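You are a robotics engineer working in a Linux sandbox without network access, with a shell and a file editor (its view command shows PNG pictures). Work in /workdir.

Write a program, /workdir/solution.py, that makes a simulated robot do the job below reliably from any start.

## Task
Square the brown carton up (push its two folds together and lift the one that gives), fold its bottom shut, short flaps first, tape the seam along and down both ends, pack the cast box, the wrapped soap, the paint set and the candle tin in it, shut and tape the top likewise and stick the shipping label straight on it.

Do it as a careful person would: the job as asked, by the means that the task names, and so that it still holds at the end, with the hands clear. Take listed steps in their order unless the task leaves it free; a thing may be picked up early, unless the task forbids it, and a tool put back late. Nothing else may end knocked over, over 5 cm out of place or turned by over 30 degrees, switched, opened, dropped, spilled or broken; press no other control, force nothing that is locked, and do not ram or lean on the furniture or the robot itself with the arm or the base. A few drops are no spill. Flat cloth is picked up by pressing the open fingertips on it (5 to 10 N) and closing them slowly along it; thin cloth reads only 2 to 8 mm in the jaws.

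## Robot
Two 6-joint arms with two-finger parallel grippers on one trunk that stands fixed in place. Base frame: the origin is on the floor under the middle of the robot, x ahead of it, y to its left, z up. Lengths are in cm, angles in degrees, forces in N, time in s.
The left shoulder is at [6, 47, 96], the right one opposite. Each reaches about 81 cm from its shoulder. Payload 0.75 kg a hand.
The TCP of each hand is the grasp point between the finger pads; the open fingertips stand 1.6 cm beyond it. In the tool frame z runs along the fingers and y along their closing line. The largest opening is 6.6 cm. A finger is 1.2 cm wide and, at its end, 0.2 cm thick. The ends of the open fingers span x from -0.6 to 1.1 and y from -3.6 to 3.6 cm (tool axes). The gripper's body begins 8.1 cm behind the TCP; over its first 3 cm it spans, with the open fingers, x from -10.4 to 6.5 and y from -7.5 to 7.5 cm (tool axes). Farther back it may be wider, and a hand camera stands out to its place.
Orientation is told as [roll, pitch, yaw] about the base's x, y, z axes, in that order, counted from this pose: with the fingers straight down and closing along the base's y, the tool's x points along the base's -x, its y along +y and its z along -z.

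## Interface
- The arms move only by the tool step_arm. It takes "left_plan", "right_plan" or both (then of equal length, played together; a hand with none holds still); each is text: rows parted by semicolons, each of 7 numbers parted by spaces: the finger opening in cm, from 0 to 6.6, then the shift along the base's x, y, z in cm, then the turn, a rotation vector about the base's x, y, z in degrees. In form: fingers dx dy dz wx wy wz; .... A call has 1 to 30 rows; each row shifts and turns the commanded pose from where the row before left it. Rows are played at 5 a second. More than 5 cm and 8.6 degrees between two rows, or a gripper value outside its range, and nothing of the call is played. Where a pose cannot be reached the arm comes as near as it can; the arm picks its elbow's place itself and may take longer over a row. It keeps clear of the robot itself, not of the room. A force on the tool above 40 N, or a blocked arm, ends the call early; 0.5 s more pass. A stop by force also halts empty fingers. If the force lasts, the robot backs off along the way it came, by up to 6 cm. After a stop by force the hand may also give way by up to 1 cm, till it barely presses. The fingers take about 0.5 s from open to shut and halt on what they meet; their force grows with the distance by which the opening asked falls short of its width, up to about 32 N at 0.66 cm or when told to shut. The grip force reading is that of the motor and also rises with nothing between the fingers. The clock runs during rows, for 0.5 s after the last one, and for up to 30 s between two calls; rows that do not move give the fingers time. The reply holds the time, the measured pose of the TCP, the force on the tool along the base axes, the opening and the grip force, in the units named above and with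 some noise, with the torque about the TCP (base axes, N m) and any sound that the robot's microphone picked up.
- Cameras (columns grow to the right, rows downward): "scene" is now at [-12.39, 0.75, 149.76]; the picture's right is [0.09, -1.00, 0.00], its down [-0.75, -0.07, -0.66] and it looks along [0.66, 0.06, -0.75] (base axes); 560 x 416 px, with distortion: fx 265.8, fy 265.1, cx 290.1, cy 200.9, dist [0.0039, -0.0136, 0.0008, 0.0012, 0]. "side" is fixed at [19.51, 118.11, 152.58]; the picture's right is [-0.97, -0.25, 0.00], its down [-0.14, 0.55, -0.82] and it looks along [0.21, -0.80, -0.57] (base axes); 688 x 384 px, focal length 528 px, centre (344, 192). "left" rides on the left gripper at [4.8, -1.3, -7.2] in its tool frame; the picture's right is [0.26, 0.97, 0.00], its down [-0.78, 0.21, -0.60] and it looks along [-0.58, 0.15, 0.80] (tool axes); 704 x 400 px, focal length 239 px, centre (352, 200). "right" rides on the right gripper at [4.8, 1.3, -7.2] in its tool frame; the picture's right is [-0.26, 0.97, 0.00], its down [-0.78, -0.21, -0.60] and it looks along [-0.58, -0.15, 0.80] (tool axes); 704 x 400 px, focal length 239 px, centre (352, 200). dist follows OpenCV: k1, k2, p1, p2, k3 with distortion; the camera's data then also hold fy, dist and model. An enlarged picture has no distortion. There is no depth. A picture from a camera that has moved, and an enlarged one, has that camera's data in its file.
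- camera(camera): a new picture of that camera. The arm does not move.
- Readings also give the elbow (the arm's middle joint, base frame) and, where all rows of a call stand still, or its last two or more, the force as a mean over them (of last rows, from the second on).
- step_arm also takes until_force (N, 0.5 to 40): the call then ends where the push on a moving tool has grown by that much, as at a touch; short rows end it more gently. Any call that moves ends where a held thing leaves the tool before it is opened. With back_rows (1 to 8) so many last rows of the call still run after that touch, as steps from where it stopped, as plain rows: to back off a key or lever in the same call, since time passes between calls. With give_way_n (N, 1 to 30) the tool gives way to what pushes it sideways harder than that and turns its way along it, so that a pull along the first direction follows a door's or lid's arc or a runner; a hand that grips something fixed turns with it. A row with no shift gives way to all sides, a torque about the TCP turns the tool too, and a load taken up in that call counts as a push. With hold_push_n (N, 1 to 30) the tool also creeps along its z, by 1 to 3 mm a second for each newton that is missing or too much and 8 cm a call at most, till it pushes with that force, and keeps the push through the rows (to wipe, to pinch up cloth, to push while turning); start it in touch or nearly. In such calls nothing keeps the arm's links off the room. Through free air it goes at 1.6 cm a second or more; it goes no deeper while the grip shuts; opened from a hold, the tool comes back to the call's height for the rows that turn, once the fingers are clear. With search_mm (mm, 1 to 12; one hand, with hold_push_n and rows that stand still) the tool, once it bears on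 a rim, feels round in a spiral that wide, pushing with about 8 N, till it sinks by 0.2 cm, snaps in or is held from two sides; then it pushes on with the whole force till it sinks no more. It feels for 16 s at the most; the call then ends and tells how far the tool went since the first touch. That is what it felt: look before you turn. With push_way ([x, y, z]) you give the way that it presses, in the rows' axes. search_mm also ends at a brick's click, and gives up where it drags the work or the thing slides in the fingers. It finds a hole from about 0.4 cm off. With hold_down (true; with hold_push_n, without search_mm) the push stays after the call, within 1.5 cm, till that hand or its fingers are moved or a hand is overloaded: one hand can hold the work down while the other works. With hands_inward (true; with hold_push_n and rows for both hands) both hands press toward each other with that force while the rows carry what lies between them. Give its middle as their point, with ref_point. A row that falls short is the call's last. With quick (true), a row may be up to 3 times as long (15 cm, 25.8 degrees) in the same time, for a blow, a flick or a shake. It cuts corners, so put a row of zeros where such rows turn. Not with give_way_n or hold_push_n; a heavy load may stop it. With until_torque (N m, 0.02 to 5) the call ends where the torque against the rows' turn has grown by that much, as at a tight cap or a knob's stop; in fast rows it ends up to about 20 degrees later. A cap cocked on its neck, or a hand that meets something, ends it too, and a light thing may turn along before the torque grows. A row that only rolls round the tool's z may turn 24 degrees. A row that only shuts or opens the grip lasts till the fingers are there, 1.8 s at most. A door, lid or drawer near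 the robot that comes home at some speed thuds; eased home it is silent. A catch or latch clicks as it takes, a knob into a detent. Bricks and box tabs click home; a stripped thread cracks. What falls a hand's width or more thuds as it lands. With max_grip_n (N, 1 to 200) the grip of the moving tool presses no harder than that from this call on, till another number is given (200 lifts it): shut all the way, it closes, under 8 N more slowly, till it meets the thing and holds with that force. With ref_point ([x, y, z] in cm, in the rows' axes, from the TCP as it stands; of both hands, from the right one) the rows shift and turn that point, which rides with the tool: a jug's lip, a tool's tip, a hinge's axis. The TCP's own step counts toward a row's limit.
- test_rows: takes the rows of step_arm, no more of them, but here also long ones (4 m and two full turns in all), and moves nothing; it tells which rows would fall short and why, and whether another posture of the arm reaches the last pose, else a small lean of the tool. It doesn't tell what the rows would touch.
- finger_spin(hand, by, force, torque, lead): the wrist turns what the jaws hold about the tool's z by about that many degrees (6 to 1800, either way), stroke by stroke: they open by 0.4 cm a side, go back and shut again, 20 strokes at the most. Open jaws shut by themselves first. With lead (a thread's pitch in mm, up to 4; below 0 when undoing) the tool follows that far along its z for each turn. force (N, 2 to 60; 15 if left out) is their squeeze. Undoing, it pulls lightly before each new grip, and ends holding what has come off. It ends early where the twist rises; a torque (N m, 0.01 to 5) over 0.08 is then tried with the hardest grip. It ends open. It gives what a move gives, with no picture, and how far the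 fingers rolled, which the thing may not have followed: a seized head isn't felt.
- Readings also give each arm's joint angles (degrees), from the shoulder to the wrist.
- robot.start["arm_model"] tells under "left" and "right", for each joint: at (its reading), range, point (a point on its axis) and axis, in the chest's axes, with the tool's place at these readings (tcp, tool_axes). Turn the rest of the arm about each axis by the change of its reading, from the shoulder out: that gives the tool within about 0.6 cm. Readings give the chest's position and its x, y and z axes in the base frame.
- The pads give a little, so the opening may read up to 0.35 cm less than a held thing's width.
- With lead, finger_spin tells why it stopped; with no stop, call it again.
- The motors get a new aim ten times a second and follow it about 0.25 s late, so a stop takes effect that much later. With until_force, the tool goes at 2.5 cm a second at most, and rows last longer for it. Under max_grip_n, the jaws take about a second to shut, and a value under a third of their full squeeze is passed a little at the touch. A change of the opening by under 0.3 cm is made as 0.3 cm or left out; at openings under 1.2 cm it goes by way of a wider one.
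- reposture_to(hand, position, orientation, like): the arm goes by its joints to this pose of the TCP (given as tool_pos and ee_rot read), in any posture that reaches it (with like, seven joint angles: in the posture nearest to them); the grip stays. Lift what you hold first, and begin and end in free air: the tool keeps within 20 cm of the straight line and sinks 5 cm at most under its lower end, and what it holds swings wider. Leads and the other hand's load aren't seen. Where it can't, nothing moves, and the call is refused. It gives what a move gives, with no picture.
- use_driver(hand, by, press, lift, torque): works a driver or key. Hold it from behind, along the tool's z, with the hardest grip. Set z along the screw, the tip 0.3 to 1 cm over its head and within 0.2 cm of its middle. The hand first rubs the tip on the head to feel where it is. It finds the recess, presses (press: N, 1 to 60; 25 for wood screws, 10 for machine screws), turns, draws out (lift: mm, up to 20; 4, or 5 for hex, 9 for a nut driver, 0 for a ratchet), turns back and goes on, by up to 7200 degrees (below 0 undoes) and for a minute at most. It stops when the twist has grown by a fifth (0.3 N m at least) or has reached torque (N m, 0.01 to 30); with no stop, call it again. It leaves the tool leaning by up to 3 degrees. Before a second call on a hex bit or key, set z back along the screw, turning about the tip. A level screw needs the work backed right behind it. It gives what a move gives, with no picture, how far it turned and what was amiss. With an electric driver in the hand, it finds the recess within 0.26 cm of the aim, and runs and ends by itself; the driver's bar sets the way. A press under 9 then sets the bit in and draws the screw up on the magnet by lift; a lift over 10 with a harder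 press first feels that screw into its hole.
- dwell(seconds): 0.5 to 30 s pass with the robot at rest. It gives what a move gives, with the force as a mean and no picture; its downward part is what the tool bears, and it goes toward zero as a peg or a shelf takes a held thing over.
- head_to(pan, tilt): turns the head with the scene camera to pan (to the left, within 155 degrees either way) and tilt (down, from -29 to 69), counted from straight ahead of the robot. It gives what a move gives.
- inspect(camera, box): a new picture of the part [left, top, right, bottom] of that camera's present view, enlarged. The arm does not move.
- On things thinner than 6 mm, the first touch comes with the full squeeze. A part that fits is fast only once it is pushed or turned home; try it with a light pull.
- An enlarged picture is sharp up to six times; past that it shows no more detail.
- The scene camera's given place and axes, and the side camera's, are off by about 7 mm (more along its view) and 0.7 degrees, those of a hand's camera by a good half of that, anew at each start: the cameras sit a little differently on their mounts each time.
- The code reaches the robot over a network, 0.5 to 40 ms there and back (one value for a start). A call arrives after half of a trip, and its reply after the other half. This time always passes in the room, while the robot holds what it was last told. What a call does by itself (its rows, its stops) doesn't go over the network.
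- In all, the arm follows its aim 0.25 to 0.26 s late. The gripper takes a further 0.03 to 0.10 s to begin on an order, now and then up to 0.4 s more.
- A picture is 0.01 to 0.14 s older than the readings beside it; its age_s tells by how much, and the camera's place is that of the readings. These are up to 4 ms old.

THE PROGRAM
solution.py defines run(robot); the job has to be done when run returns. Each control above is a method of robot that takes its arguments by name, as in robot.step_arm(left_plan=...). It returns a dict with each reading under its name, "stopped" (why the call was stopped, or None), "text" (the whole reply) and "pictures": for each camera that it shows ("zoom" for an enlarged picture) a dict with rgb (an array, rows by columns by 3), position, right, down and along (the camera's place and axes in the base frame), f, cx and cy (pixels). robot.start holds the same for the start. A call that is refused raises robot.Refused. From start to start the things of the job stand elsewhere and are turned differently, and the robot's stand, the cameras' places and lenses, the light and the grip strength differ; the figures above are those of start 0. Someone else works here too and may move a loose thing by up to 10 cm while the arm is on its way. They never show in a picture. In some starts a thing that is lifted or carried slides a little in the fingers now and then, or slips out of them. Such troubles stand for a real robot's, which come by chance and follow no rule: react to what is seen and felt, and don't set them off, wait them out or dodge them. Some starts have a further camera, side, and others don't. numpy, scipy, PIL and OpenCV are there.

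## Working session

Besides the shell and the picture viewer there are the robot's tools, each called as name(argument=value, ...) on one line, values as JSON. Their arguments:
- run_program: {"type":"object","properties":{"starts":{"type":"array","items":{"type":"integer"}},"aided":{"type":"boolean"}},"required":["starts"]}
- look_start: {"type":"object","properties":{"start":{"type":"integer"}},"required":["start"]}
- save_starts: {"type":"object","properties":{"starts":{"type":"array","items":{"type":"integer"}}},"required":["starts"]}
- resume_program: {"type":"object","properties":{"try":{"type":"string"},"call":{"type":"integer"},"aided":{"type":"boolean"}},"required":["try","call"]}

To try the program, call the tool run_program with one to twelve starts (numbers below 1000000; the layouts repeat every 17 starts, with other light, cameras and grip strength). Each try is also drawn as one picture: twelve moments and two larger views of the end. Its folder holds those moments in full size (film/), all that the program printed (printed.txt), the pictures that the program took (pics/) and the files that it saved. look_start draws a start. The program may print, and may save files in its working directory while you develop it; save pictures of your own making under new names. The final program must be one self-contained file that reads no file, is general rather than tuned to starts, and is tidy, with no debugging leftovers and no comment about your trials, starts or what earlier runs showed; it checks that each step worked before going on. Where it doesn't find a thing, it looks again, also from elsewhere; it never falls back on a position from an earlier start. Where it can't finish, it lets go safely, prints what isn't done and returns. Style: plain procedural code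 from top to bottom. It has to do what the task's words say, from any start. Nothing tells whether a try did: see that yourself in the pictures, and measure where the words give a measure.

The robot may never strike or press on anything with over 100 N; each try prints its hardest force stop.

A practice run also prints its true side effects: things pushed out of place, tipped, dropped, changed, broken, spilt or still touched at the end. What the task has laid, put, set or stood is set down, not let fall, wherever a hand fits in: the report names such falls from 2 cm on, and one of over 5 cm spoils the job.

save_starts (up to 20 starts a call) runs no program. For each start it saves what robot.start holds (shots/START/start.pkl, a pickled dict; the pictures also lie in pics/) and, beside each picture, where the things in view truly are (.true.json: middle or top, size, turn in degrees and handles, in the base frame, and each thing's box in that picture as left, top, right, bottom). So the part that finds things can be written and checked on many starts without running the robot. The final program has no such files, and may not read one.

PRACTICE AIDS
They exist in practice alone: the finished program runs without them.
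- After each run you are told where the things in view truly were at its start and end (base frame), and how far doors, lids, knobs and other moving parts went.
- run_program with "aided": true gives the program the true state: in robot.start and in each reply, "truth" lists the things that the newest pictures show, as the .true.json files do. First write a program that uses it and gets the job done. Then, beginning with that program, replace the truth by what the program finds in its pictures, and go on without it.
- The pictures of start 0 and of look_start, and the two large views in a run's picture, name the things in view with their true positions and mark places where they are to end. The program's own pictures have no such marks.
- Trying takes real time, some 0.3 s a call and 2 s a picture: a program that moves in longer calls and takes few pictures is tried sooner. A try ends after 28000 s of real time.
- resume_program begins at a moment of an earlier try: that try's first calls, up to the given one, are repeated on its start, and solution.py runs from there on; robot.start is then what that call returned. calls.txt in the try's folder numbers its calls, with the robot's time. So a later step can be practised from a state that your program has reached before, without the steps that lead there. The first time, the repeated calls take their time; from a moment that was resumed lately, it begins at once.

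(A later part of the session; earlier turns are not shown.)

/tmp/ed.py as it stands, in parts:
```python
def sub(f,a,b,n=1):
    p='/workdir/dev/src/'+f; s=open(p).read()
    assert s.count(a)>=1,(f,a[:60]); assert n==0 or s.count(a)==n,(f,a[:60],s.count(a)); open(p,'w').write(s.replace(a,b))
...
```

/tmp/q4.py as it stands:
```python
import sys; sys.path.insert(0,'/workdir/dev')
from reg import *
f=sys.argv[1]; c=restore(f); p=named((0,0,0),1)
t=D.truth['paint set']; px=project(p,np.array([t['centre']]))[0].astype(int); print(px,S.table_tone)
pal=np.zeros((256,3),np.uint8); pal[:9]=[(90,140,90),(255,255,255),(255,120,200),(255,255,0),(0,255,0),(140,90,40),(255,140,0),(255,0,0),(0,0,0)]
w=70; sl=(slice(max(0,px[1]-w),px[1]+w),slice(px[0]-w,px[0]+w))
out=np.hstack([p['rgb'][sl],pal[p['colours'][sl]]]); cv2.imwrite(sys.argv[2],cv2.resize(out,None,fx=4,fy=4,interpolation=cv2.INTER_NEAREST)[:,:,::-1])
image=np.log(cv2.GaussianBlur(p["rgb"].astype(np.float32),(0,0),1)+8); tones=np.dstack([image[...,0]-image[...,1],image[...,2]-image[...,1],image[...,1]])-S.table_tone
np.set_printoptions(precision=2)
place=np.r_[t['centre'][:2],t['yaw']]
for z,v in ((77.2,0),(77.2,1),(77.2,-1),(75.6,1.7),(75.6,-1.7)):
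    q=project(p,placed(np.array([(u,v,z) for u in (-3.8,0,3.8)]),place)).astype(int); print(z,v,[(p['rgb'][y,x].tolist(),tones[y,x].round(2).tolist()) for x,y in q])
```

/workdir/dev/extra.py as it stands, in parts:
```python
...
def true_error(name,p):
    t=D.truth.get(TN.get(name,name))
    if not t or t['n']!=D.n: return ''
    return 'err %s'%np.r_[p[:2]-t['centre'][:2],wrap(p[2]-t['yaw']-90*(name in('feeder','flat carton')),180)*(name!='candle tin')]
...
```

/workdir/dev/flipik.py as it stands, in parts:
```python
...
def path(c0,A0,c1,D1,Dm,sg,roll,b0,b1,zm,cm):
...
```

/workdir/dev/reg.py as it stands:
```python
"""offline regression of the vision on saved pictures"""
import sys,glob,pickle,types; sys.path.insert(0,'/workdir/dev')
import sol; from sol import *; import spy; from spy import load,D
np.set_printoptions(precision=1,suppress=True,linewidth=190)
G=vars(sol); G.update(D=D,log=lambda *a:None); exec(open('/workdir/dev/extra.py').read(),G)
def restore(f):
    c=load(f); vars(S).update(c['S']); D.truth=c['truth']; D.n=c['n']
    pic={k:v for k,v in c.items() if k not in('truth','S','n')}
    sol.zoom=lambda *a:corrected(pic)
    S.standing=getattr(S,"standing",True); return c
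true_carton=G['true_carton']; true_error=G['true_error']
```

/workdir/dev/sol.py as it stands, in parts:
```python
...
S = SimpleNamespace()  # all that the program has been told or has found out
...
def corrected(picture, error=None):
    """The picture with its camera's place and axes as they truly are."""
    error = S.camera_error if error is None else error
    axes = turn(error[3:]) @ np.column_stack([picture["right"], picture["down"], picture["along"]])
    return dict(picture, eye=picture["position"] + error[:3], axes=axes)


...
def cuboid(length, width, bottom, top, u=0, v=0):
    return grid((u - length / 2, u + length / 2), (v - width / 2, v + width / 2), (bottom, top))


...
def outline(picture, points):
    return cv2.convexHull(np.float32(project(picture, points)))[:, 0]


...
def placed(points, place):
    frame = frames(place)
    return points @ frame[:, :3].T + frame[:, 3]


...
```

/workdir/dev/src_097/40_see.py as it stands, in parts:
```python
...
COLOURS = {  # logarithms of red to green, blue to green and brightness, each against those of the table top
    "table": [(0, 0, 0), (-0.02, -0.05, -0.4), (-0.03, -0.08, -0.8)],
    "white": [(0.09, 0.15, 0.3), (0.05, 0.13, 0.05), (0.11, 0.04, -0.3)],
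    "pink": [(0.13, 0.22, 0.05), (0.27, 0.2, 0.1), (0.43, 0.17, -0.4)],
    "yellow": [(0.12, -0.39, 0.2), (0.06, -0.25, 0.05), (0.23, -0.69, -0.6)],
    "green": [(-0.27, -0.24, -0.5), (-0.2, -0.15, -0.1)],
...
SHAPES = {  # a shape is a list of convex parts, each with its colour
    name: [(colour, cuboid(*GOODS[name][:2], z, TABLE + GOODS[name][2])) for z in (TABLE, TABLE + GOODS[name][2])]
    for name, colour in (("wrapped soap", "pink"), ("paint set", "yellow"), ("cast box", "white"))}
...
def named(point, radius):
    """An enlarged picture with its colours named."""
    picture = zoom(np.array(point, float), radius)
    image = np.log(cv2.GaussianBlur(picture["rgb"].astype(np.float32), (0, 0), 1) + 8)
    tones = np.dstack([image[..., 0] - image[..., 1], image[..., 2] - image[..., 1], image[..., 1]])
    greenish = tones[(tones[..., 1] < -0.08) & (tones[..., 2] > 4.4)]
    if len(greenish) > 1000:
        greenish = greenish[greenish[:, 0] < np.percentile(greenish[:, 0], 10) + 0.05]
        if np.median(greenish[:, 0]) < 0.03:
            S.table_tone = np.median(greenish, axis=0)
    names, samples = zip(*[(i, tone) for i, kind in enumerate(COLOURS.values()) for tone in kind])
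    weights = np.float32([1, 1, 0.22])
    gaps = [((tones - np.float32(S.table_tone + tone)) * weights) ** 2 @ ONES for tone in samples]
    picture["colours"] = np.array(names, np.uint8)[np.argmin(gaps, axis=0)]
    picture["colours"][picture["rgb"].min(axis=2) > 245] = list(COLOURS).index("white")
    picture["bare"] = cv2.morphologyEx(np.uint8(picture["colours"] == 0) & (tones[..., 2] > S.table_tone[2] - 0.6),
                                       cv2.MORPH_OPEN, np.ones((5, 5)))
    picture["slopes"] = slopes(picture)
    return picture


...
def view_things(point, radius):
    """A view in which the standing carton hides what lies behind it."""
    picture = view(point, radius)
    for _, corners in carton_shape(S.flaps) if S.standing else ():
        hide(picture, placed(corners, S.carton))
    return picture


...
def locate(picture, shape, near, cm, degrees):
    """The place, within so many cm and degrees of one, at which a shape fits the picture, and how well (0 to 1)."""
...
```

View /workdir/v/a.png

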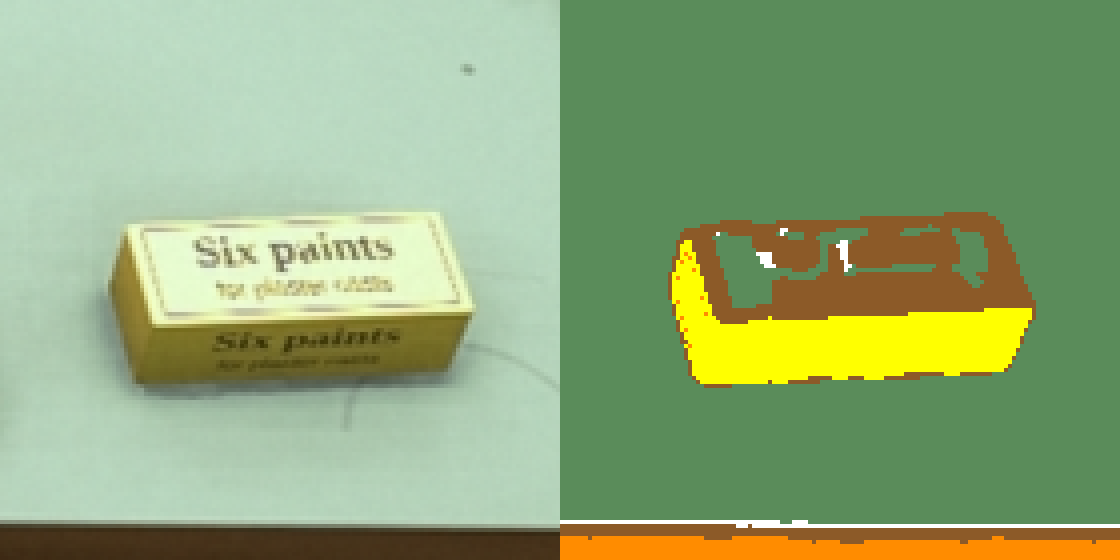

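```bash
cd /workdir; cat > /tmp/q5.py <<'E'
import sys; sys.path.insert(0,'/workdir/dev')
from reg import *
import random
fs=[f for f in sorted(glob.glob('/workdir/runs/09[1589]_*/my/*_z_*.png')) if 'cal' not in f and int(f.split('/')[-1][:3])>27]
print(len(fs)); random.seed(1); 
fs=[f for f in fs if '1037' in f or '1054' in f]+random.sample(fs,500)
out=[]
for f in fs:
    c=restore(f)
    if not hasattr(S,'table_tone'): continue
    rgb=c['rgb']
    image=np.log(cv2.GaussianBlur(rgb.astype(np.float32),(0,0),1)+8); tones=np.dstack([image[...,0]-image[...,1],image[...,2]-image[...,1],image[...,1]])-S.table_tone
    m=(rgb[...,1]>238)&(tones[...,1]<-0.03)&(tones[...,0]>0.04)&(tones[...,0]<0.14)
    n=int(m.sum())
    if n>30:
        p=corrected({k:v for k,v in c.items() if k not in('truth','S','n')}); t=D.truth.get('paint set')
        mask=np.zeros(m.shape,np.uint8)
        if t: cv2.fillConvexPoly(mask,np.int32(outline(p,placed(cuboid(11,5.5,t['centre'][2]-2,t['centre'][2]+2),np.r_[t['centre'][:2],t['yaw']]))),1)
        out.append((int((m&(mask==0)).sum()),int((m&(mask==1)).sum()),f[14:]))
out.sort(reverse=True)
for o in out[:14]: print(o)
print(sorted([o[1] for o in out])[-20:])
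E
time python3 /tmp/q5.py
```

```text
2578
(17, 1273, '095_start408/my/071_z_named-view.png')
(12, 1121, '095_start408/my/069_z_named-view.png')
(12, 1085, '099_start1040/my/108_z_named-view.png')
(12, 899, '099_start1057/my/083_z_named-view.png')
(12, 477, '095_start419/my/248_z_named-view.png')
(11, 1655, '095_start408/my/200_z_named-view.png')
(10, 852, '099_start1040/my/148_z_named-view.png')
(9, 1330, '099_start1074/my/187_z_named-view.png')
(8, 1252, '099_start1040/my/039_z_named-view.png')
(7, 1075, '095_start419/my/094_z_named-view.png')
(7, 741, '099_start1054/my/097_z_named-view.png')
(7, 602, '099_start1054/my/076_z_named-view.png')
(6, 1658, '099_start1071/my/086_z_named-view.png')
(6, 1133, '095_start419/my/280_z_named-view.png')
[1252, 1259, 1272, 1273, 1330, 1350, 1372, 1402, 1420, 1455, 1479, 1614, 1646, 1655, 1658, 1859, 1969, 1969, 2262, 9738]
real	0m13.558s
user	0m10.837s
sys	0m0.432s
```

```bash
cd /workdir/dev; cat > e43.py <<'E'
from ed import *
sub('40_see.py','''    picture["colours"][picture["rgb"].min(axis=2) > 245] = list(COLOURS).index("white")
''','''    bleached = (picture["rgb"][..., 1] > 238) & (np.abs(tones - S.table_tone - (0.09, -0.2, 0)) < (0.05, 0.17, 9)).all(axis=2)
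    picture["colours"][bleached] = list(COLOURS).index("yellow")
    picture["colours"][picture["rgb"].min(axis=2) > 245] = list(COLOURS).index("white")
''')
E
python3 e43.py; cd ..; ./build -u 2; python3 dev/lint.py; cat > /tmp/q6.py <<'E'
import sys; sys.path.insert(0,'/workdir/dev')
from reg import *
for f in sys.argv[1:]:
    c=restore(f); p=view_things((0,0,0),1); t=D.truth['paint set']
    place,fit=locate(p,SHAPES['paint set'],np.r_[t['centre'][:2],t['yaw']]+(1,1,5),4,20); print(f[-50:],true_error('paint set',place),'%.2f'%fit)
E
python3 /tmp/q6.py runs/099_start1037/my/0{30,32,35,84,85}_z*.png runs/099_start1054/my/030*.png runs/095_start350/my/030*.png runs/094_start44/my/030*.png runs/098_start1003/my/030*.png;  python3 /tmp/q4.py $(ls runs/094_start44/my/030*.png) v/a.png
```

```text
undefined set() unused set()
runs/099_start1037/my/030_z_named-view.png err [-0.5  0.1 -0.4] 0.86
runs/099_start1037/my/032_z_named-view.png err [-0.5  0.1  0. ] 0.86
runs/099_start1037/my/035_z_named-view.png err [-0.  -0.3 -0. ] 0.84
runs/099_start1037/my/084_z_named-view.png err [-0.5  0.1 -0.5] 0.89
runs/099_start1037/my/085_z_named-view.png err [-0.5  0.1 -0.4] 0.86
runs/099_start1054/my/030_z_named-view.png err [-0.2  0.   0.3] 0.76
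runs/095_start350/my/030_z_named-view.png err [-0.9 -0.2 -1.4] 0.79
runs/094_start44/my/030_z_named-view.png err [-0.9 -0.2  0. ] 0.74
runs/098_start1003/my/030_z_named-view.png err [-0.5  0.1 -0.8] 0.90
[416 334] [-0.  -0.2  5.1]
77.2 0 [([222, 185, 96], [0.20000000298023224, -0.4399999976158142, 0.1899999976158142]), ([240, 205, 107], [0.1899999976158142, -0.46000000834465027, 0.2199999988079071]), ([231, 188, 82], [0.23000000417232513, -0.6000000238418579, 0.18000000715255737])]
77.2 1 [([131, 126, 102], [0.07999999821186066, -0.05999999865889549, -0.1599999964237213]), ([128, 128, 110], [0.05000000074505806, 0.009999999776482582, -0.1899999976158142]), ([131, 131, 112], [0.03999999910593033, 0.009999999776482582, -0.1599999964237213])]
77.2 -1 [([241, 206, 112], [0.1899999976158142, -0.4300000071525574, 0.23999999463558197]), ([232, 203, 106], [0.17000000178813934, -0.4399999976158142, 0.2199999988079071]), ([232, 189, 83], [0.23000000417232513, -0.5799999833106995, 0.1899999976158142])]
75.6 1.7 [([130, 128, 110], [0.03999999910593033, 0.03999999910593033, -0.1899999976158142]), ([126, 123, 104], [0.05000000074505806, -0.0, -0.1899999976158142]), ([132, 132, 112], [0.03999999910593033, 0.009999999776482582, -0.1599999964237213])]
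75.6 -1.7 [([93, 79, 76], [0.1899999976158142, 0.10000000149011612, -0.6399999856948853]), ([174, 146, 88], [0.20000000298023224, -0.3100000023841858, -0.09000000357627869]), ([239, 198, 103], [0.23000000417232513, -0.5199999809265137, 0.15000000596046448])]
```

View /workdir/v/a.png

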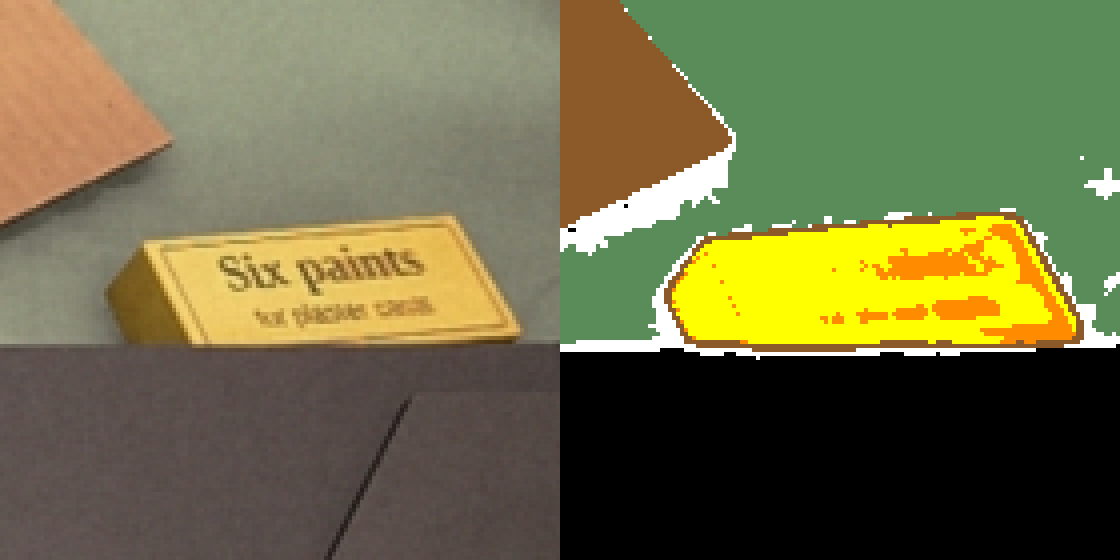

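```bash
cd /workdir; sed -i 's/>238/>222/' /tmp/q5.py; python3 /tmp/q5.py | head -8
```

```text
2578
(223, 796, '099_start1054/my/063_z_named-view.png')
(106, 290, '099_start1054/my/046_z_named-view.png')
(99, 0, '099_start1054/my/041_z_named-view.png')
(67, 1354, '099_start1040/my/039_z_named-view.png')
(66, 1189, '099_start1040/my/108_z_named-view.png')
(60, 1354, '099_start1040/my/076_z_named-view.png')
(55, 631, '099_start1054/my/031_z_named-view.png')
```

run_program(starts=[1040,1074,1091,1108,1125,360,1023,1047], aided=true)

```text
start 1040: the program ran to its end; ended at 150 s after 70 calls; force stops 0; side effects: none; picture: runs/100_start1040/film.png
truly, at the start (base frame, cm): brown carton middle [39.5, -15.3, 74.2], turned -64.0 degrees; cast box middle [30.8, 26.5, 75.5], turned 46.0 degrees; brown carton inside top [35.7, -17.2, 81.8], turned -64.0 degrees; wrapped soap middle [28.6, 10.8, 75.3], turned -73.0 degrees; paint set middle [23.4, -33.4, 75.6], turned -103.0 degrees; candle tin middle [41.3, 27.5, 75.8], turned -148.0 degrees; shipping label middle [40.7, 11.0, 81.5], turned -126.0 degrees; brown carton left wall middle [37.9, -12.2, 74.8], turned to 2.0 degrees (shut 90.0, open 0.0); brown carton left bottom flap middle [30.5, -15.7, 74.8], turned to 0.0 degrees (shut 90.0, open 0.0); brown carton front bottom flap middle [31.7, -19.1, 74.2], turned to 0.0 degrees (shut 90.0, open 0.0); brown carton back wall middle [46.0, -28.8, 75.1], turned to 178.0 degrees (shut 90.0, open 0.0); brown carton back bottom flap middle [38.2, -32.6, 75.1], turned to 0.0 degrees (shut 90.0, open 0.0); brown carton left top flap middle [45.4, -8.6, 74.8], turned to 0.0 degrees (shut 90.0, open 0.0); label feeder middle [42.8, 9.5,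 77.7], turned -126.0 degrees; brown carton front top flap middle [47.2, -11.6, 74.2], turned to 0.0 degrees (shut 90.0, open 0.0); brown carton back top flap middle [53.7, -25.1, 75.1], turned to 0.0 degrees (shut 90.0, open 0.0)
truly, at the end (base frame, cm): brown carton middle [39.3, -17.5, 74.2], turned -86.0 degrees; cast box middle [30.8, 26.5, 75.5], turned 46.0 degrees; brown carton inside top [35.1, -17.8, 81.8], turned -86.0 degrees; wrapped soap middle [28.6, 10.8, 75.3], turned -73.0 degrees; paint set middle [23.4, -33.4, 75.6], turned -103.0 degrees; candle tin middle [41.3, 27.5, 75.8], turned -148.0 degrees; shipping label middle [40.7, 11.0, 81.5], turned -126.0 degrees; red tape gun middle [45.0, -54.9, 76.9], turned 34.0 degrees; brown carton right bottom flap middle [31.8, -28.9, 81.9], turned to 0.1 degrees (shut 90.0, open 0.0); brown carton right wall middle [40.0, -28.4, 81.9], turned to 92.3 degrees (shut 90.0, open 0.0); brown carton back bottom flap middle [30.6, -17.5, 89.5], turned to 0.0 degrees (shut 90.0, open 0.0); brown carton right top flap middle [48.2, -27.8, 81.9], turned to -0.0 degrees (shut 90.0, open 0.0); brown carton back wall middle [39.2, -16.9, 89.5], turned to 87.7 degrees (shut 90.0, open 0.0)
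truly, parts that move: brown carton left wall turns from 90 (shut) to 0 (open) degrees: 2 at the start, 2 to 135 on the way, 92.3 at the end; brown carton left bottom flap turns from 90 (shut) to 0 (open) degrees: 0 at the start, 0 to 0 on the way, 0 at the end; brown carton front bottom flap turns from 90 (shut) to 0 (open) degrees: 0 at the start, 0 to 1 on the way, 1 at the end; brown carton back wall turns from 90 (shut) to 0 (open) degrees: 178 at the start, 45 to 178 on the way, 87.7 at the end; brown carton back bottom flap turns from 90 (shut) to 0 (open) degrees: 0 at the start, 0 to 0 on the way, 0 at the end; brown carton left top flap turns from 90 (shut) to 0 (open) degrees: 0 at the start, 0 to 3.3 on the way, 1.3 at the end; brown carton front top flap turns from 90 (shut) to 0 (open) degrees: 0 at the start, 0 to 0.1 on the way, 0.1 at the end; brown carton back top flap turns from 90 (shut) to 0 (open) degrees: 0 at the start, -0.7 to 0 on the way, -0.7 at the end

start 1074: the program ran to its end; ended at 152 s after 70 calls; force stops 0; side effects: none; picture: runs/100_start1074/film.png
truly, at the start (base frame, cm): brown carton middle [39.5, -15.3, 74.2], turned -64.0 degrees; cast box middle [30.8, 26.5, 75.5], turned 46.0 degrees; brown carton inside top [35.7, -17.2, 81.8], turned -64.0 degrees; wrapped soap middle [28.6, 10.8, 75.3], turned -73.0 degrees; paint set middle [23.4, -33.4, 75.6], turned -103.0 degrees; candle tin middle [41.3, 27.5, 75.8], turned -148.0 degrees; shipping label middle [40.7, 11.0, 81.5], turned -126.0 degrees; label feeder middle [42.8, 9.5, 77.7], turned -126.0 degrees; brown carton back bottom flap middle [38.2, -32.6, 75.1], turned to 0.0 degrees (shut 90.0, open 0.0); brown carton back wall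 middle [46.0, -28.8, 75.1], turned to 178.0 degrees (shut 90.0, open 0.0); brown carton front bottom flap middle [31.7, -19.1, 74.2], turned to 0.0 degrees (shut 90.0, open 0.0); brown carton left bottom flap middle [30.5, -15.7, 74.8], turned to 0.0 degrees (shut 90.0, open 0.0); brown carton left wall middle [37.9, -12.2, 74.8], turned to 2.0 degrees (shut 90.0, open 0.0); brown carton back top flap middle [53.7, -25.1, 75.1], turned to 0.0 degrees (shut 90.0, open 0.0); brown carton front top flap middle [47.2, -11.6, 74.2], turned to 0.0 degrees (shut 90.0, open 0.0); brown carton left top flap middle [45.4, -8.6, 74.8], turned to 0.0 degrees (shut 90.0, open 0.0)
truly, at the end (base frame, cm): brown carton middle [37.9, -16.2, 74.2], turned -90.0 degrees; cast box middle [30.8, 26.5, 75.5], turned 46.0 degrees; brown carton inside top [33.6, -16.2, 81.8], turned -90.0 degrees; wrapped soap middle [28.6, 10.8, 75.3], turned -73.0 degrees; paint set middle [22.9, -34.7, 75.6], turned -109.0 degrees; candle tin middle [41.3, 27.5, 75.8], turned -148.0 degrees; shipping label middle [40.7, 11.0, 81.5], turned -126.0 degrees; red tape gun middle [45.0, -54.9, 76.9], turned 34.0 degrees; brown carton right bottom flap middle [29.7, -27.2, 81.9], turned to -1.1 degrees (shut 90.0, open 0.0); brown carton right wall middle [37.9, -27.0, 81.9], turned to 92.3 degrees (shut 90.0, open 0.0); brown carton right top flap middle [46.2, -27.0, 81.9], turned to -0.0 degrees (shut 90.0, open 0.0); brown carton back bottom flap middle [29.2, -15.6, 89.5], turned to 0.0 degrees (shut 90.0, open 0.0); brown carton back wall middle [37.9, -15.5, 89.5], turned to 87.7 degrees (shut 90.0, open 0.0)
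truly, parts that move: brown carton back bottom flap turns from 90 (shut) to 0 (open) degrees: 0 at the start, 0 to 0 on the way, 0 at the end; brown carton back wall turns from 90 (shut) to 0 (open) degrees: 178 at the start, 45 to 178 on the way, 87.7 at the end; brown carton front bottom flap turns from 90 (shut) to 0 (open) degrees: 0 at the start, 0 to 3.3 on the way, 1.2 at the end; brown carton left bottom flap turns from 90 (shut) to 0 (open) degrees: 0 at the start, 0 to 0.6 on the way, 0.6 at the end; brown carton left wall turns from 90 (shut) to 0 (open) degrees: 2 at the start, 2 to 135 on the way, 92.3 at the end; brown carton back top flap turns from 90 (shut) to 0 (open) degrees: 0 at the start, -6.1 to 0 on the way, -1.2 at the end; brown carton front top flap turns from 90 (shut) to 0 (open) degrees: 0 at the start, 0 to 0.1 on the way, 0.1 at the end; brown carton left top flap turns from 90 (shut) to 0 (open) degrees: 0 at the start, 0 to 10.5 on the way, 1.3 at the end

start 1091: the program ran to its end; ended at 152 s after 71 calls; force stops 0; side effects: none; picture: runs/100_start1091/film.png
truly, at the start (base frame, cm): brown carton middle [39.5, -15.3, 74.2], turned -64.0 degrees; cast box middle [30.8, 26.5, 75.5], turned 46.0 degrees; brown carton inside top [35.7, -17.2, 81.8], turned -64.0 degrees; wrapped soap middle [28.6, 10.8, 75.3], turned -73.0 degrees; paint set middle [23.4, -33.4, 75.6], turned -103.0 degrees; candle tin middle [41.3, 27.5, 75.8], turned -148.0 degrees; shipping label middle [40.7, 11.0, 81.5], turned -126.0 degrees; label feeder middle [42.8, 9.5, 77.7], turned -126.0 degrees; brown carton left wall middle [37.9, -12.2, 74.8], turned to 2.0 degrees (shut 90.0, open 0.0); brown carton left bottom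 flap middle [30.5, -15.7, 74.8], turned to 0.0 degrees (shut 90.0, open 0.0); brown carton front bottom flap middle [31.7, -19.1, 74.2], turned to 0.0 degrees (shut 90.0, open 0.0); brown carton back wall middle [46.0, -28.8, 75.1], turned to 178.0 degrees (shut 90.0, open 0.0); brown carton back bottom flap middle [38.2, -32.6, 75.1], turned to 0.0 degrees (shut 90.0, open 0.0); brown carton left top flap middle [45.4, -8.6, 74.8], turned to 0.0 degrees (shut 90.0, open 0.0); brown carton front top flap middle [47.2, -11.6, 74.2], turned to 0.0 degrees (shut 90.0, open 0.0); brown carton back top flap middle [53.7, -25.1, 75.1], turned to 0.0 degrees (shut 90.0, open 0.0)
truly, at the end (base frame, cm): brown carton middle [37.7, -19.8, 74.2], turned -85.0 degrees; cast box middle [30.8, 26.5, 75.5], turned 46.0 degrees; brown carton inside top [33.5, -20.1, 81.8], turned -85.0 degrees; wrapped soap middle [28.6, 10.8, 75.3], turned -73.0 degrees; paint set middle [22.2, -36.6, 75.6], turned -117.0 degrees; candle tin middle [41.3, 27.5, 75.8], turned -148.0 degrees; shipping label middle [40.7, 11.0, 81.5], turned -126.0 degrees; brown carton right bottom flap middle [30.4, -31.3, 81.9], turned to 0.1 degrees (shut 90.0, open 0.0); red tape gun middle [45.0, -54.9, 76.9], turned 34.0 degrees; brown carton right wall middle [38.6, -30.6, 81.9], turned to 92.3 degrees (shut 90.0, open 0.0); brown carton back bottom flap middle [29.0, -19.9, 89.5], turned to 0.0 degrees (shut 90.0, open 0.0); brown carton right top flap middle [46.8, -29.9, 81.9], turned to 0.0 degrees (shut 90.0, open 0.0); brown carton back wall middle [37.6, -19.2, 89.5], turned to 87.7 degrees (shut 90.0, open 0.0)
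truly, parts that move: brown carton left wall turns from 90 (shut) to 0 (open) degrees: 2 at the start, 2 to 135 on the way, 92.3 at the end; brown carton left bottom flap turns from 90 (shut) to 0 (open) degrees: 0 at the start, 0 to 0 on the way, 0 at the end; brown carton front bottom flap turns from 90 (shut) to 0 (open) degrees: 0 at the start, 0 to 0.5 on the way, 0.4 at the end; brown carton back wall turns from 90 (shut) to 0 (open) degrees: 178 at the start, 45 to 178 on the way, 87.7 at the end; brown carton back bottom flap turns from 90 (shut) to 0 (open) degrees: 0 at the start, 0 to 0 on the way, 0 at the end; brown carton left top flap turns from 90 (shut) to 0 (open) degrees: 0 at the start, 0 to 0 on the way, 0 at the end; brown carton front top flap turns from 90 (shut) to 0 (open) degrees: 0 at the start, 0 to 0.1 on the way, 0.1 at the end; brown carton back top flap turns from 90 (shut) to 0 (open) degrees: 0 at the start, 0 to 0 on the way, 0 at the end

start 1108: the program ran to its end; ended at 150 s after 71 calls; force stops 0; side effects: none; picture: runs/100_start1108/film.png
truly, at the start (base frame, cm): brown carton middle [39.5, -15.3, 74.2], turned -64.0 degrees; cast box middle [30.8, 26.5, 75.5], turned 46.0 degrees; brown carton inside top [35.7, -17.2, 81.8], turned -64.0 degrees; wrapped soap middle [28.6, 10.8, 75.3], turned -73.0 degrees; paint set middle [23.4, -33.4, 75.6], turned -103.0 degrees; candle tin middle [41.3, 27.5, 75.8], turned -148.0 degrees; shipping label middle [40.7, 11.0, 81.5], turned -126.0 degrees; brown carton front bottom flap middle [31.7, -19.1, 74.2], turned to 0.0 degrees (shut 90.0, open 0.0); brown carton left bottom flap middle [30.5, -15.7, 74.8], turned to 0.0 degrees (shut 90.0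, open 0.0); brown carton back bottom flap middle [38.2, -32.6, 75.1], turned to 0.0 degrees (shut 90.0, open 0.0); brown carton left wall middle [37.9, -12.2, 74.8], turned to 2.0 degrees (shut 90.0, open 0.0); brown carton back wall middle [46.0, -28.8, 75.1], turned to 178.0 degrees (shut 90.0, open 0.0); brown carton right bottom flap middle [40.1, -35.6, 74.4], turned to -0.0 degrees (shut 90.0, open 0.0); label feeder middle [42.8, 9.5, 77.7], turned -126.0 degrees; brown carton left top flap middle [45.4, -8.6, 74.8], turned to 0.0 degrees (shut 90.0, open 0.0); brown carton front top flap middle [47.2, -11.6, 74.2], turned to 0.0 degrees (shut 90.0, open 0.0)
truly, at the end (base frame, cm): brown carton middle [39.6, -17.7, 74.2], turned -86.0 degrees; cast box middle [30.8, 26.5, 75.5], turned 46.0 degrees; brown carton inside top [35.3, -17.9, 81.8], turned -86.0 degrees; wrapped soap middle [28.6, 10.8, 75.3], turned -73.0 degrees; paint set middle [23.4, -33.4, 75.6], turned -103.0 degrees; candle tin middle [41.3, 27.5, 75.8], turned -148.0 degrees; shipping label middle [40.7, 11.1, 81.5], turned -127.0 degrees; red tape gun middle [45.0, -54.9, 76.9], turned 34.0 degrees; brown carton right bottom flap middle [32.0, -29.0, 81.9], turned to 0.0 degrees (shut 90.0, open 0.0); brown carton right wall middle [40.2, -28.5, 81.9], turned to 92.3 degrees (shut 90.0, open 0.0); brown carton back bottom flap middle [30.9, -17.6, 89.5], turned to 0.0 degrees (shut 90.0, open 0.0); brown carton right top flap middle [48.4, -28.0, 81.9], turned to -0.0 degrees (shut 90.0, open 0.0); brown carton back wall middle [39.5, -17.0, 89.5], turned to 87.7 degrees (shut 90.0, open 0.0)
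truly, parts that move: brown carton front bottom flap turns from 90 (shut) to 0 (open) degrees: 0 at the start, 0 to 0.8 on the way, 0.8 at the end; brown carton left bottom flap turns from 90 (shut) to 0 (open) degrees: 0 at the start, 0 to 0 on the way, 0 at the end; brown carton back bottom flap turns from 90 (shut) to 0 (open) degrees: 0 at the start, 0 to 0 on the way, 0 at the end; brown carton left wall turns from 90 (shut) to 0 (open) degrees: 2 at the start, 2 to 135 on the way, 92.3 at the end; brown carton back wall turns from 90 (shut) to 0 (open) degrees: 178 at the start, 45 to 178 on the way, 87.7 at the end; brown carton right bottom flap turns from 90 (shut) to 0 (open) degrees: -0 at the start, -0 to -0 on the way, 0 at the end; brown carton left top flap turns from 90 (shut) to 0 (open) degrees: 0 at the start, 0 to 3 on the way, 1.3 at the end; brown carton front top flap turns from 90 (shut) to 0 (open) degrees: 0 at the start, 0 to 0.1 on the way, 0.1 at the end

start 1125: the program ran to its end; ended at 152 s after 70 calls; force stops 0; side effects: none; picture: runs/100_start1125/film.png
truly, at the start (base frame, cm): brown carton middle [39.5, -15.3, 74.2], turned -64.0 degrees; cast box middle [30.8, 26.5, 75.5], turned 46.0 degrees; brown carton inside top [35.7, -17.2, 81.8], turned -64.0 degrees; wrapped soap middle [28.6, 10.8, 75.3], turned -73.0 degrees; paint set middle [23.4, -33.4, 75.6], turned -103.0 degrees; candle tin middle [41.3, 27.5, 75.8], turned -148.0 degrees; shipping label middle [40.7, 11.0, 81.5], turned -126.0 degrees; label feeder middle [42.8, 9.5, 77.7], turned -126.0 degrees; brown carton front bottom flap middle [31.7, -19.1, 74.2], turned to 0.0 degrees (shut 90.0, open 0.0); brown carton back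 bottom flap middle [38.2, -32.6, 75.1], turned to 0.0 degrees (shut 90.0, open 0.0); brown carton left bottom flap middle [30.5, -15.7, 74.8], turned to 0.0 degrees (shut 90.0, open 0.0); brown carton back wall middle [46.0, -28.8, 75.1], turned to 178.0 degrees (shut 90.0, open 0.0); brown carton left wall middle [37.9, -12.2, 74.8], turned to 2.0 degrees (shut 90.0, open 0.0); brown carton right bottom flap middle [40.1, -35.6, 74.4], turned to -0.0 degrees (shut 90.0, open 0.0); brown carton right wall middle [47.5, -32.0, 74.4], turned to 2.0 degrees (shut 90.0, open 0.0); brown carton left top flap middle [45.4, -8.6, 74.8], turned to 0.0 degrees (shut 90.0, open 0.0)
truly, at the end (base frame, cm): brown carton middle [39.2, -17.9, 74.2], turned -86.0 degrees; cast box middle [30.8, 26.5, 75.5], turned 46.0 degrees; brown carton inside top [35.0, -18.1, 81.8], turned -86.0 degrees; wrapped soap middle [28.6, 10.8, 75.3], turned -73.0 degrees; paint set middle [23.4, -33.4, 75.6], turned -103.0 degrees; candle tin middle [41.3, 27.5, 75.8], turned -148.0 degrees; shipping label middle [40.7, 11.1, 81.5], turned -126.0 degrees; red tape gun middle [45.0, -54.9, 76.9], turned 34.0 degrees; brown carton right bottom flap middle [31.8, -29.3, 81.9], turned to 0.1 degrees (shut 90.0, open 0.0); brown carton right wall middle [40.0, -28.7, 81.9], turned to 92.3 degrees (shut 90.0, open 0.0); brown carton back bottom flap middle [30.6, -17.8, 89.5], turned to 0.0 degrees (shut 90.0, open 0.0); brown carton right top flap middle [48.2, -28.2, 81.9], turned to -0.0 degrees (shut 90.0, open 0.0); brown carton back wall middle [39.2, -17.2, 89.5], turned to 87.7 degrees (shut 90.0, open 0.0)
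truly, parts that move: brown carton front bottom flap turns from 90 (shut) to 0 (open) degrees: 0 at the start, 0 to 0.7 on the way, 0.7 at the end; brown carton back bottom flap turns from 90 (shut) to 0 (open) degrees: 0 at the start, 0 to 0 on the way, 0 at the end; brown carton left bottom flap turns from 90 (shut) to 0 (open) degrees: 0 at the start, 0 to 0 on the way, 0 at the end; brown carton back wall turns from 90 (shut) to 0 (open) degrees: 178 at the start, 45 to 178 on the way, 87.7 at the end; brown carton left wall turns from 90 (shut) to 0 (open) degrees: 2 at the start, 2 to 135 on the way, 92.3 at the end; brown carton right bottom flap turns from 90 (shut) to 0 (open) degrees: -0 at the start, -0 to 0.1 on the way, 0.1 at the end; brown carton right wall turns from 90 (shut) to 0 (open) degrees: 2 at the start, 2 to 135 on the way, 92.3 at the end; brown carton left top flap turns from 90 (shut) to 0 (open) degrees: 0 at the start, 0 to 0 on the way, 0 at the end

start 360: the program ran to its end; ended at 152 s after 70 calls; force stops 0; side effects: order carton left bottom is still touched; picture: runs/100_start360/film.png
truly, at the start (base frame, cm): brown carton middle [39.5, -15.3, 74.2], turned -64.0 degrees; cast box middle [30.8, 26.5, 75.5], turned 46.0 degrees; brown carton inside top [35.7, -17.2, 81.8], turned -64.0 degrees; wrapped soap middle [28.6, 10.8, 75.3], turned -73.0 degrees; paint set middle [23.4, -33.4, 75.6], turned -103.0 degrees; candle tin middle [41.3, 27.5, 75.8], turned -148.0 degrees; shipping label middle [40.7, 11.0, 81.5], turned -126.0 degrees; brown carton front bottom flap middle [31.7, -19.1, 74.2], turned to 0.0 degrees (shut 90.0, open 0.0); brown carton left bottom flap middle [30.5, -15.7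, 74.8], turned to 0.0 degrees (shut 90.0, open 0.0); brown carton back bottom flap middle [38.2, -32.6, 75.1], turned to 0.0 degrees (shut 90.0, open 0.0); label feeder middle [42.8, 9.5, 77.7], turned -126.0 degrees; brown carton left wall middle [37.9, -12.2, 74.8], turned to 2.0 degrees (shut 90.0, open 0.0); brown carton back wall middle [46.0, -28.8, 75.1], turned to 178.0 degrees (shut 90.0, open 0.0); brown carton left top flap middle [45.4, -8.6, 74.8], turned to 0.0 degrees (shut 90.0, open 0.0); brown carton front top flap middle [47.2, -11.6, 74.2], turned to 0.0 degrees (shut 90.0, open 0.0); brown carton back top flap middle [53.7, -25.1, 75.1], turned to 0.0 degrees (shut 90.0, open 0.0)
truly, at the end (base frame, cm): brown carton middle [30.0, -60.1, 78.5], turned -90.0 degrees; cast box middle [30.8, 26.5, 75.5], turned 46.0 degrees; wrapped soap middle [28.6, 10.8, 75.3], turned -73.0 degrees; paint set middle [22.0, -36.1, 75.6], turned -112.0 degrees; candle tin middle [41.3, 27.5, 75.8], turned -148.0 degrees; shipping label middle [40.7, 11.0, 81.5], turned -126.0 degrees; brown carton back wall middle [29.1, -52.9, 92.0], turned to 82.7 degrees (shut 90.0, open 0.0); brown carton back bottom flap middle [20.5, -53.1, 91.5], turned to 0.0 degrees (shut 90.0, open 0.0); brown carton back top flap middle [37.7, -52.8, 92.5], turned to 0.0 degrees (shut 90.0, open 0.0); brown carton right wall middle [29.5, -67.0, 89.2], turned to 97.3 degrees (shut 90.0, open 0.0); brown carton right bottom flap middle [21.3, -67.1, 88.7], turned to 0.1 degrees (shut 90.0, open 0.0); brown carton right top flap middle [37.7, -66.8, 89.7], turned to 0.0 degrees (shut 90.0, open 0.0); brown carton left wall middle [29.6, -46.0, 81.3], turned to 97.3 degrees (shut 90.0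, open 0.0); brown carton left bottom flap middle [21.3, -46.2, 80.8], turned to 0.4 degrees (shut 90.0, open 0.0); brown carton left top flap middle [37.8, -45.9, 81.8], turned to -0.0 degrees (shut 90.0, open 0.0); brown carton front bottom flap middle [21.4, -60.2, 78.0], turned to 1.2 degrees (shut 90.0, open 0.0)
truly, parts that move: brown carton front bottom flap turns from 90 (shut) to 0 (open) degrees: 0 at the start, 0 to 1.2 on the way, 1.2 at the end; brown carton left bottom flap turns from 90 (shut) to 0 (open) degrees: 0 at the start, 0 to 0.4 on the way, 0.4 at the end; brown carton back bottom flap turns from 90 (shut) to 0 (open) degrees: 0 at the start, 0 to 0 on the way, 0 at the end; brown carton left wall turns from 90 (shut) to 0 (open) degrees: 2 at the start, 2 to 135.1 on the way, 97.3 at the end; brown carton back wall turns from 90 (shut) to 0 (open) degrees: 178 at the start, 45 to 178 on the way, 82.7 at the end; brown carton left top flap turns from 90 (shut) to 0 (open) degrees: 0 at the start, 0 to 0 on the way, -0 at the end; brown carton front top flap turns from 90 (shut) to 0 (open) degrees: 0 at the start, 0 to 2.7 on the way, 2.7 at the end; brown carton back top flap turns from 90 (shut) to 0 (open) degrees: 0 at the start, 0 to 0 on the way, 0 at the end

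start 1023: the program ran to its end; ended at 151 s after 70 calls; force stops 0; side effects: none; picture: runs/100_start1023/film.png
truly, at the start (base frame, cm): brown carton middle [39.5, -15.3, 74.2], turned -64.0 degrees; cast box middle [30.8, 26.5, 75.5], turned 46.0 degrees; brown carton inside top [35.7, -17.2, 81.8], turned -64.0 degrees; wrapped soap middle [28.6, 10.8, 75.3], turned -73.0 degrees; paint set middle [23.4, -33.4, 75.6], turned -103.0 degrees; candle tin middle [41.3, 27.5, 75.8], turned -148.0 degrees; shipping label middle [40.7, 11.0, 81.5], turned -126.0 degrees; brown carton back wall middle [46.0, -28.8, 75.1], turned to 178.0 degrees (shut 90.0, open 0.0); brown carton back bottom flap middle [38.2, -32.6, 75.1], turned to 0.0 degrees (shut 90.0, open 0.0); label feeder middle [42.8, 9.5, 77.7], turned -126.0 degrees; brown carton front bottom flap middle [31.7, -19.1, 74.2], turned to 0.0 degrees (shut 90.0, open 0.0); brown carton right bottom flap middle [40.1, -35.6, 74.4], turned to -0.0 degrees (shut 90.0, open 0.0); brown carton right wall middle [47.5, -32.0, 74.4], turned to 2.0 degrees (shut 90.0, open 0.0); brown carton left bottom flap middle [30.5, -15.7, 74.8], turned to 0.0 degrees (shut 90.0, open 0.0); brown carton left wall middle [37.9, -12.2, 74.8], turned to 2.0 degrees (shut 90.0, open 0.0); brown carton back top flap middle [53.7, -25.1, 75.1], turned to 0.0 degrees (shut 90.0, open 0.0)
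truly, at the end (base frame, cm): brown carton middle [39.1, -17.8, 74.2], turned -86.0 degrees; cast box middle [30.8, 26.5, 75.5], turned 46.0 degrees; brown carton inside top [34.9, -18.0, 81.8], turned -86.0 degrees; wrapped soap middle [28.6, 10.8, 75.3], turned -73.0 degrees; paint set middle [23.4, -33.4, 75.6], turned -103.0 degrees; candle tin middle [41.3, 27.5, 75.8], turned -148.0 degrees; shipping label middle [40.7, 11.1, 81.5], turned -127.0 degrees; red tape gun middle [45.0, -54.9, 76.9], turned 34.0 degrees; brown carton right bottom flap middle [31.6, -29.1, 81.9], turned to 0.1 degrees (shut 90.0, open 0.0); brown carton right wall middle [39.8, -28.6, 81.9], turned to 92.3 degrees (shut 90.0, open 0.0); brown carton back bottom flap middle [30.5, -17.7, 89.5], turned to 0.0 degrees (shut 90.0, open 0.0); brown carton right top flap middle [48.0, -28.1, 81.9], turned to -0.0 degrees (shut 90.0, open 0.0); brown carton back wall middle [39.1, -17.1, 89.5], turned to 87.7 degrees (shut 90.0, open 0.0)
truly, parts that move: brown carton back wall turns from 90 (shut) to 0 (open) degrees: 178 at the start, 45 to 178 on the way, 87.7 at the end; brown carton back bottom flap turns from 90 (shut) to 0 (open) degrees: 0 at the start, 0 to 0 on the way, 0 at the end; brown carton front bottom flap turns from 90 (shut) to 0 (open) degrees: 0 at the start, 0 to 0.6 on the way, 0.6 at the end; brown carton right bottom flap turns from 90 (shut) to 0 (open) degrees: -0 at the start, -0 to 0.1 on the way, 0.1 at the end; brown carton right wall turns from 90 (shut) to 0 (open) degrees: 2 at the start, 2 to 135 on the way, 92.3 at the end; brown carton left bottom flap turns from 90 (shut) to 0 (open) degrees: 0 at the start, 0 to 0 on the way, 0 at the end; brown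 carton left wall turns from 90 (shut) to 0 (open) degrees: 2 at the start, 2 to 135 on the way, 92.3 at the end; brown carton back top flap turns from 90 (shut) to 0 (open) degrees: 0 at the start, -1.2 to 0 on the way, -1.2 at the end

start 1047: the program ran to its end; ended at 180 s after 96 calls; force stops 0; side effects: none; picture: runs/100_start1047/film.png
truly, at the start (base frame, cm): brown carton middle [29.0, -16.5, 74.2], turned -68.0 degrees; cast box middle [30.4, 16.9, 75.5], turned -149.0 degrees; brown carton inside top [25.1, -18.1, 81.8], turned -68.0 degrees; wrapped soap middle [34.8, 6.1, 75.3], turned 45.0 degrees; paint set middle [22.0, -46.4, 75.6], turned -85.0 degrees; candle tin middle [38.5, 31.1, 75.8], turned 73.0 degrees; shipping label middle [49.3, 10.4, 81.5], turned -72.0 degrees; brown carton back wall middle [34.7, -30.4, 75.1], turned to 178.0 degrees (shut 90.0, open 0.0); brown carton back top flap middle [42.7, -27.1, 75.1], turned to 0.0 degrees (shut 90.0, open 0.0); brown carton back bottom flap middle [26.7, -33.6, 75.1], turned to 0.0 degrees (shut 90.0, open 0.0); brown carton front top flap middle [37.0, -13.2, 74.2], turned to 0.0 degrees (shut 90.0, open 0.0); brown carton left wall middle [27.7, -13.3, 74.8], turned to 2.0 degrees (shut 90.0, open 0.0); brown carton left top flap middle [35.3, -10.1, 74.8], turned to 0.0 degrees (shut 90.0, open 0.0); brown carton front bottom flap middle [21.0, -19.8, 74.2], turned to 0.0 degrees (shut 90.0, open 0.0); brown carton left bottom flap middle [20.0, -16.4, 74.8], turned to 0.0 degrees (shut 90.0, open 0.0); label feeder middle [51.8, 11.2, 77.7], turned -72.0 degrees
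truly, at the end (base frame, cm): brown carton middle [34.5, -15.8, 74.2], turned -86.0 degrees; cast box middle [30.4, 16.9, 75.5], turned -149.0 degrees; brown carton inside top [30.3, -16.0, 81.8], turned -86.0 degrees; wrapped soap middle [51.8, 28.8, 75.3], turned 45.0 degrees; paint set middle [22.0, -46.4, 75.6], turned -85.0 degrees; candle tin middle [38.5, 31.1, 75.8], turned 73.0 degrees; shipping label middle [49.3, 10.4, 81.5], turned -72.0 degrees; red tape gun middle [45.9, -56.7, 76.9], turned 14.0 degrees; brown carton right bottom flap middle [27.0, -27.1, 81.9], turned to 0.0 degrees (shut 90.0, open 0.0); brown carton right wall middle [35.2, -26.6, 81.9], turned to 92.2 degrees (shut 90.0, open 0.0); brown carton right top flap middle [43.4, -26.1, 81.9], turned to -0.0 degrees (shut 90.0, open 0.0); brown carton back bottom flap middle [25.8, -15.7, 89.5], turned to 0.0 degrees (shut 90.0, open 0.0); brown carton back wall middle [34.4, -15.1, 89.5], turned to 87.8 degrees (shut 90.0, open 0.0)
truly, parts that move: brown carton back wall turns from 90 (shut) to 0 (open) degrees: 178 at the start, 45 to 178 on the way, 87.8 at the end; brown carton back top flap turns from 90 (shut) to 0 (open) degrees: 0 at the start, 0 to 0 on the way, 0 at the end; brown carton back bottom flap turns from 90 (shut) to 0 (open) degrees: 0 at the start, 0 to 0 on the way, 0 at the end; brown carton front top flap turns from 90 (shut) to 0 (open) degrees: 0 at the start, 0 to 0.1 on the way, 0.1 at the end; brown carton left wall turns from 90 (shut) to 0 (open) degrees: 2 at the start, 2 to 135 on the way, 92.2 at the end; brown carton left top flap turns from 90 (shut) to 0 (open) degrees: 0 at the start, 0 to 0 on the way, 0 at the end; brown carton front bottom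 flap turns from 90 (shut) to 0 (open) degrees: 0 at the start, 0 to 1.1 on the way, 1.1 at the end; brown carton left bottom flap turns from 90 (shut) to 0 (open) degrees: 0 at the start, 0 to 0 on the way, -0 at the end
```

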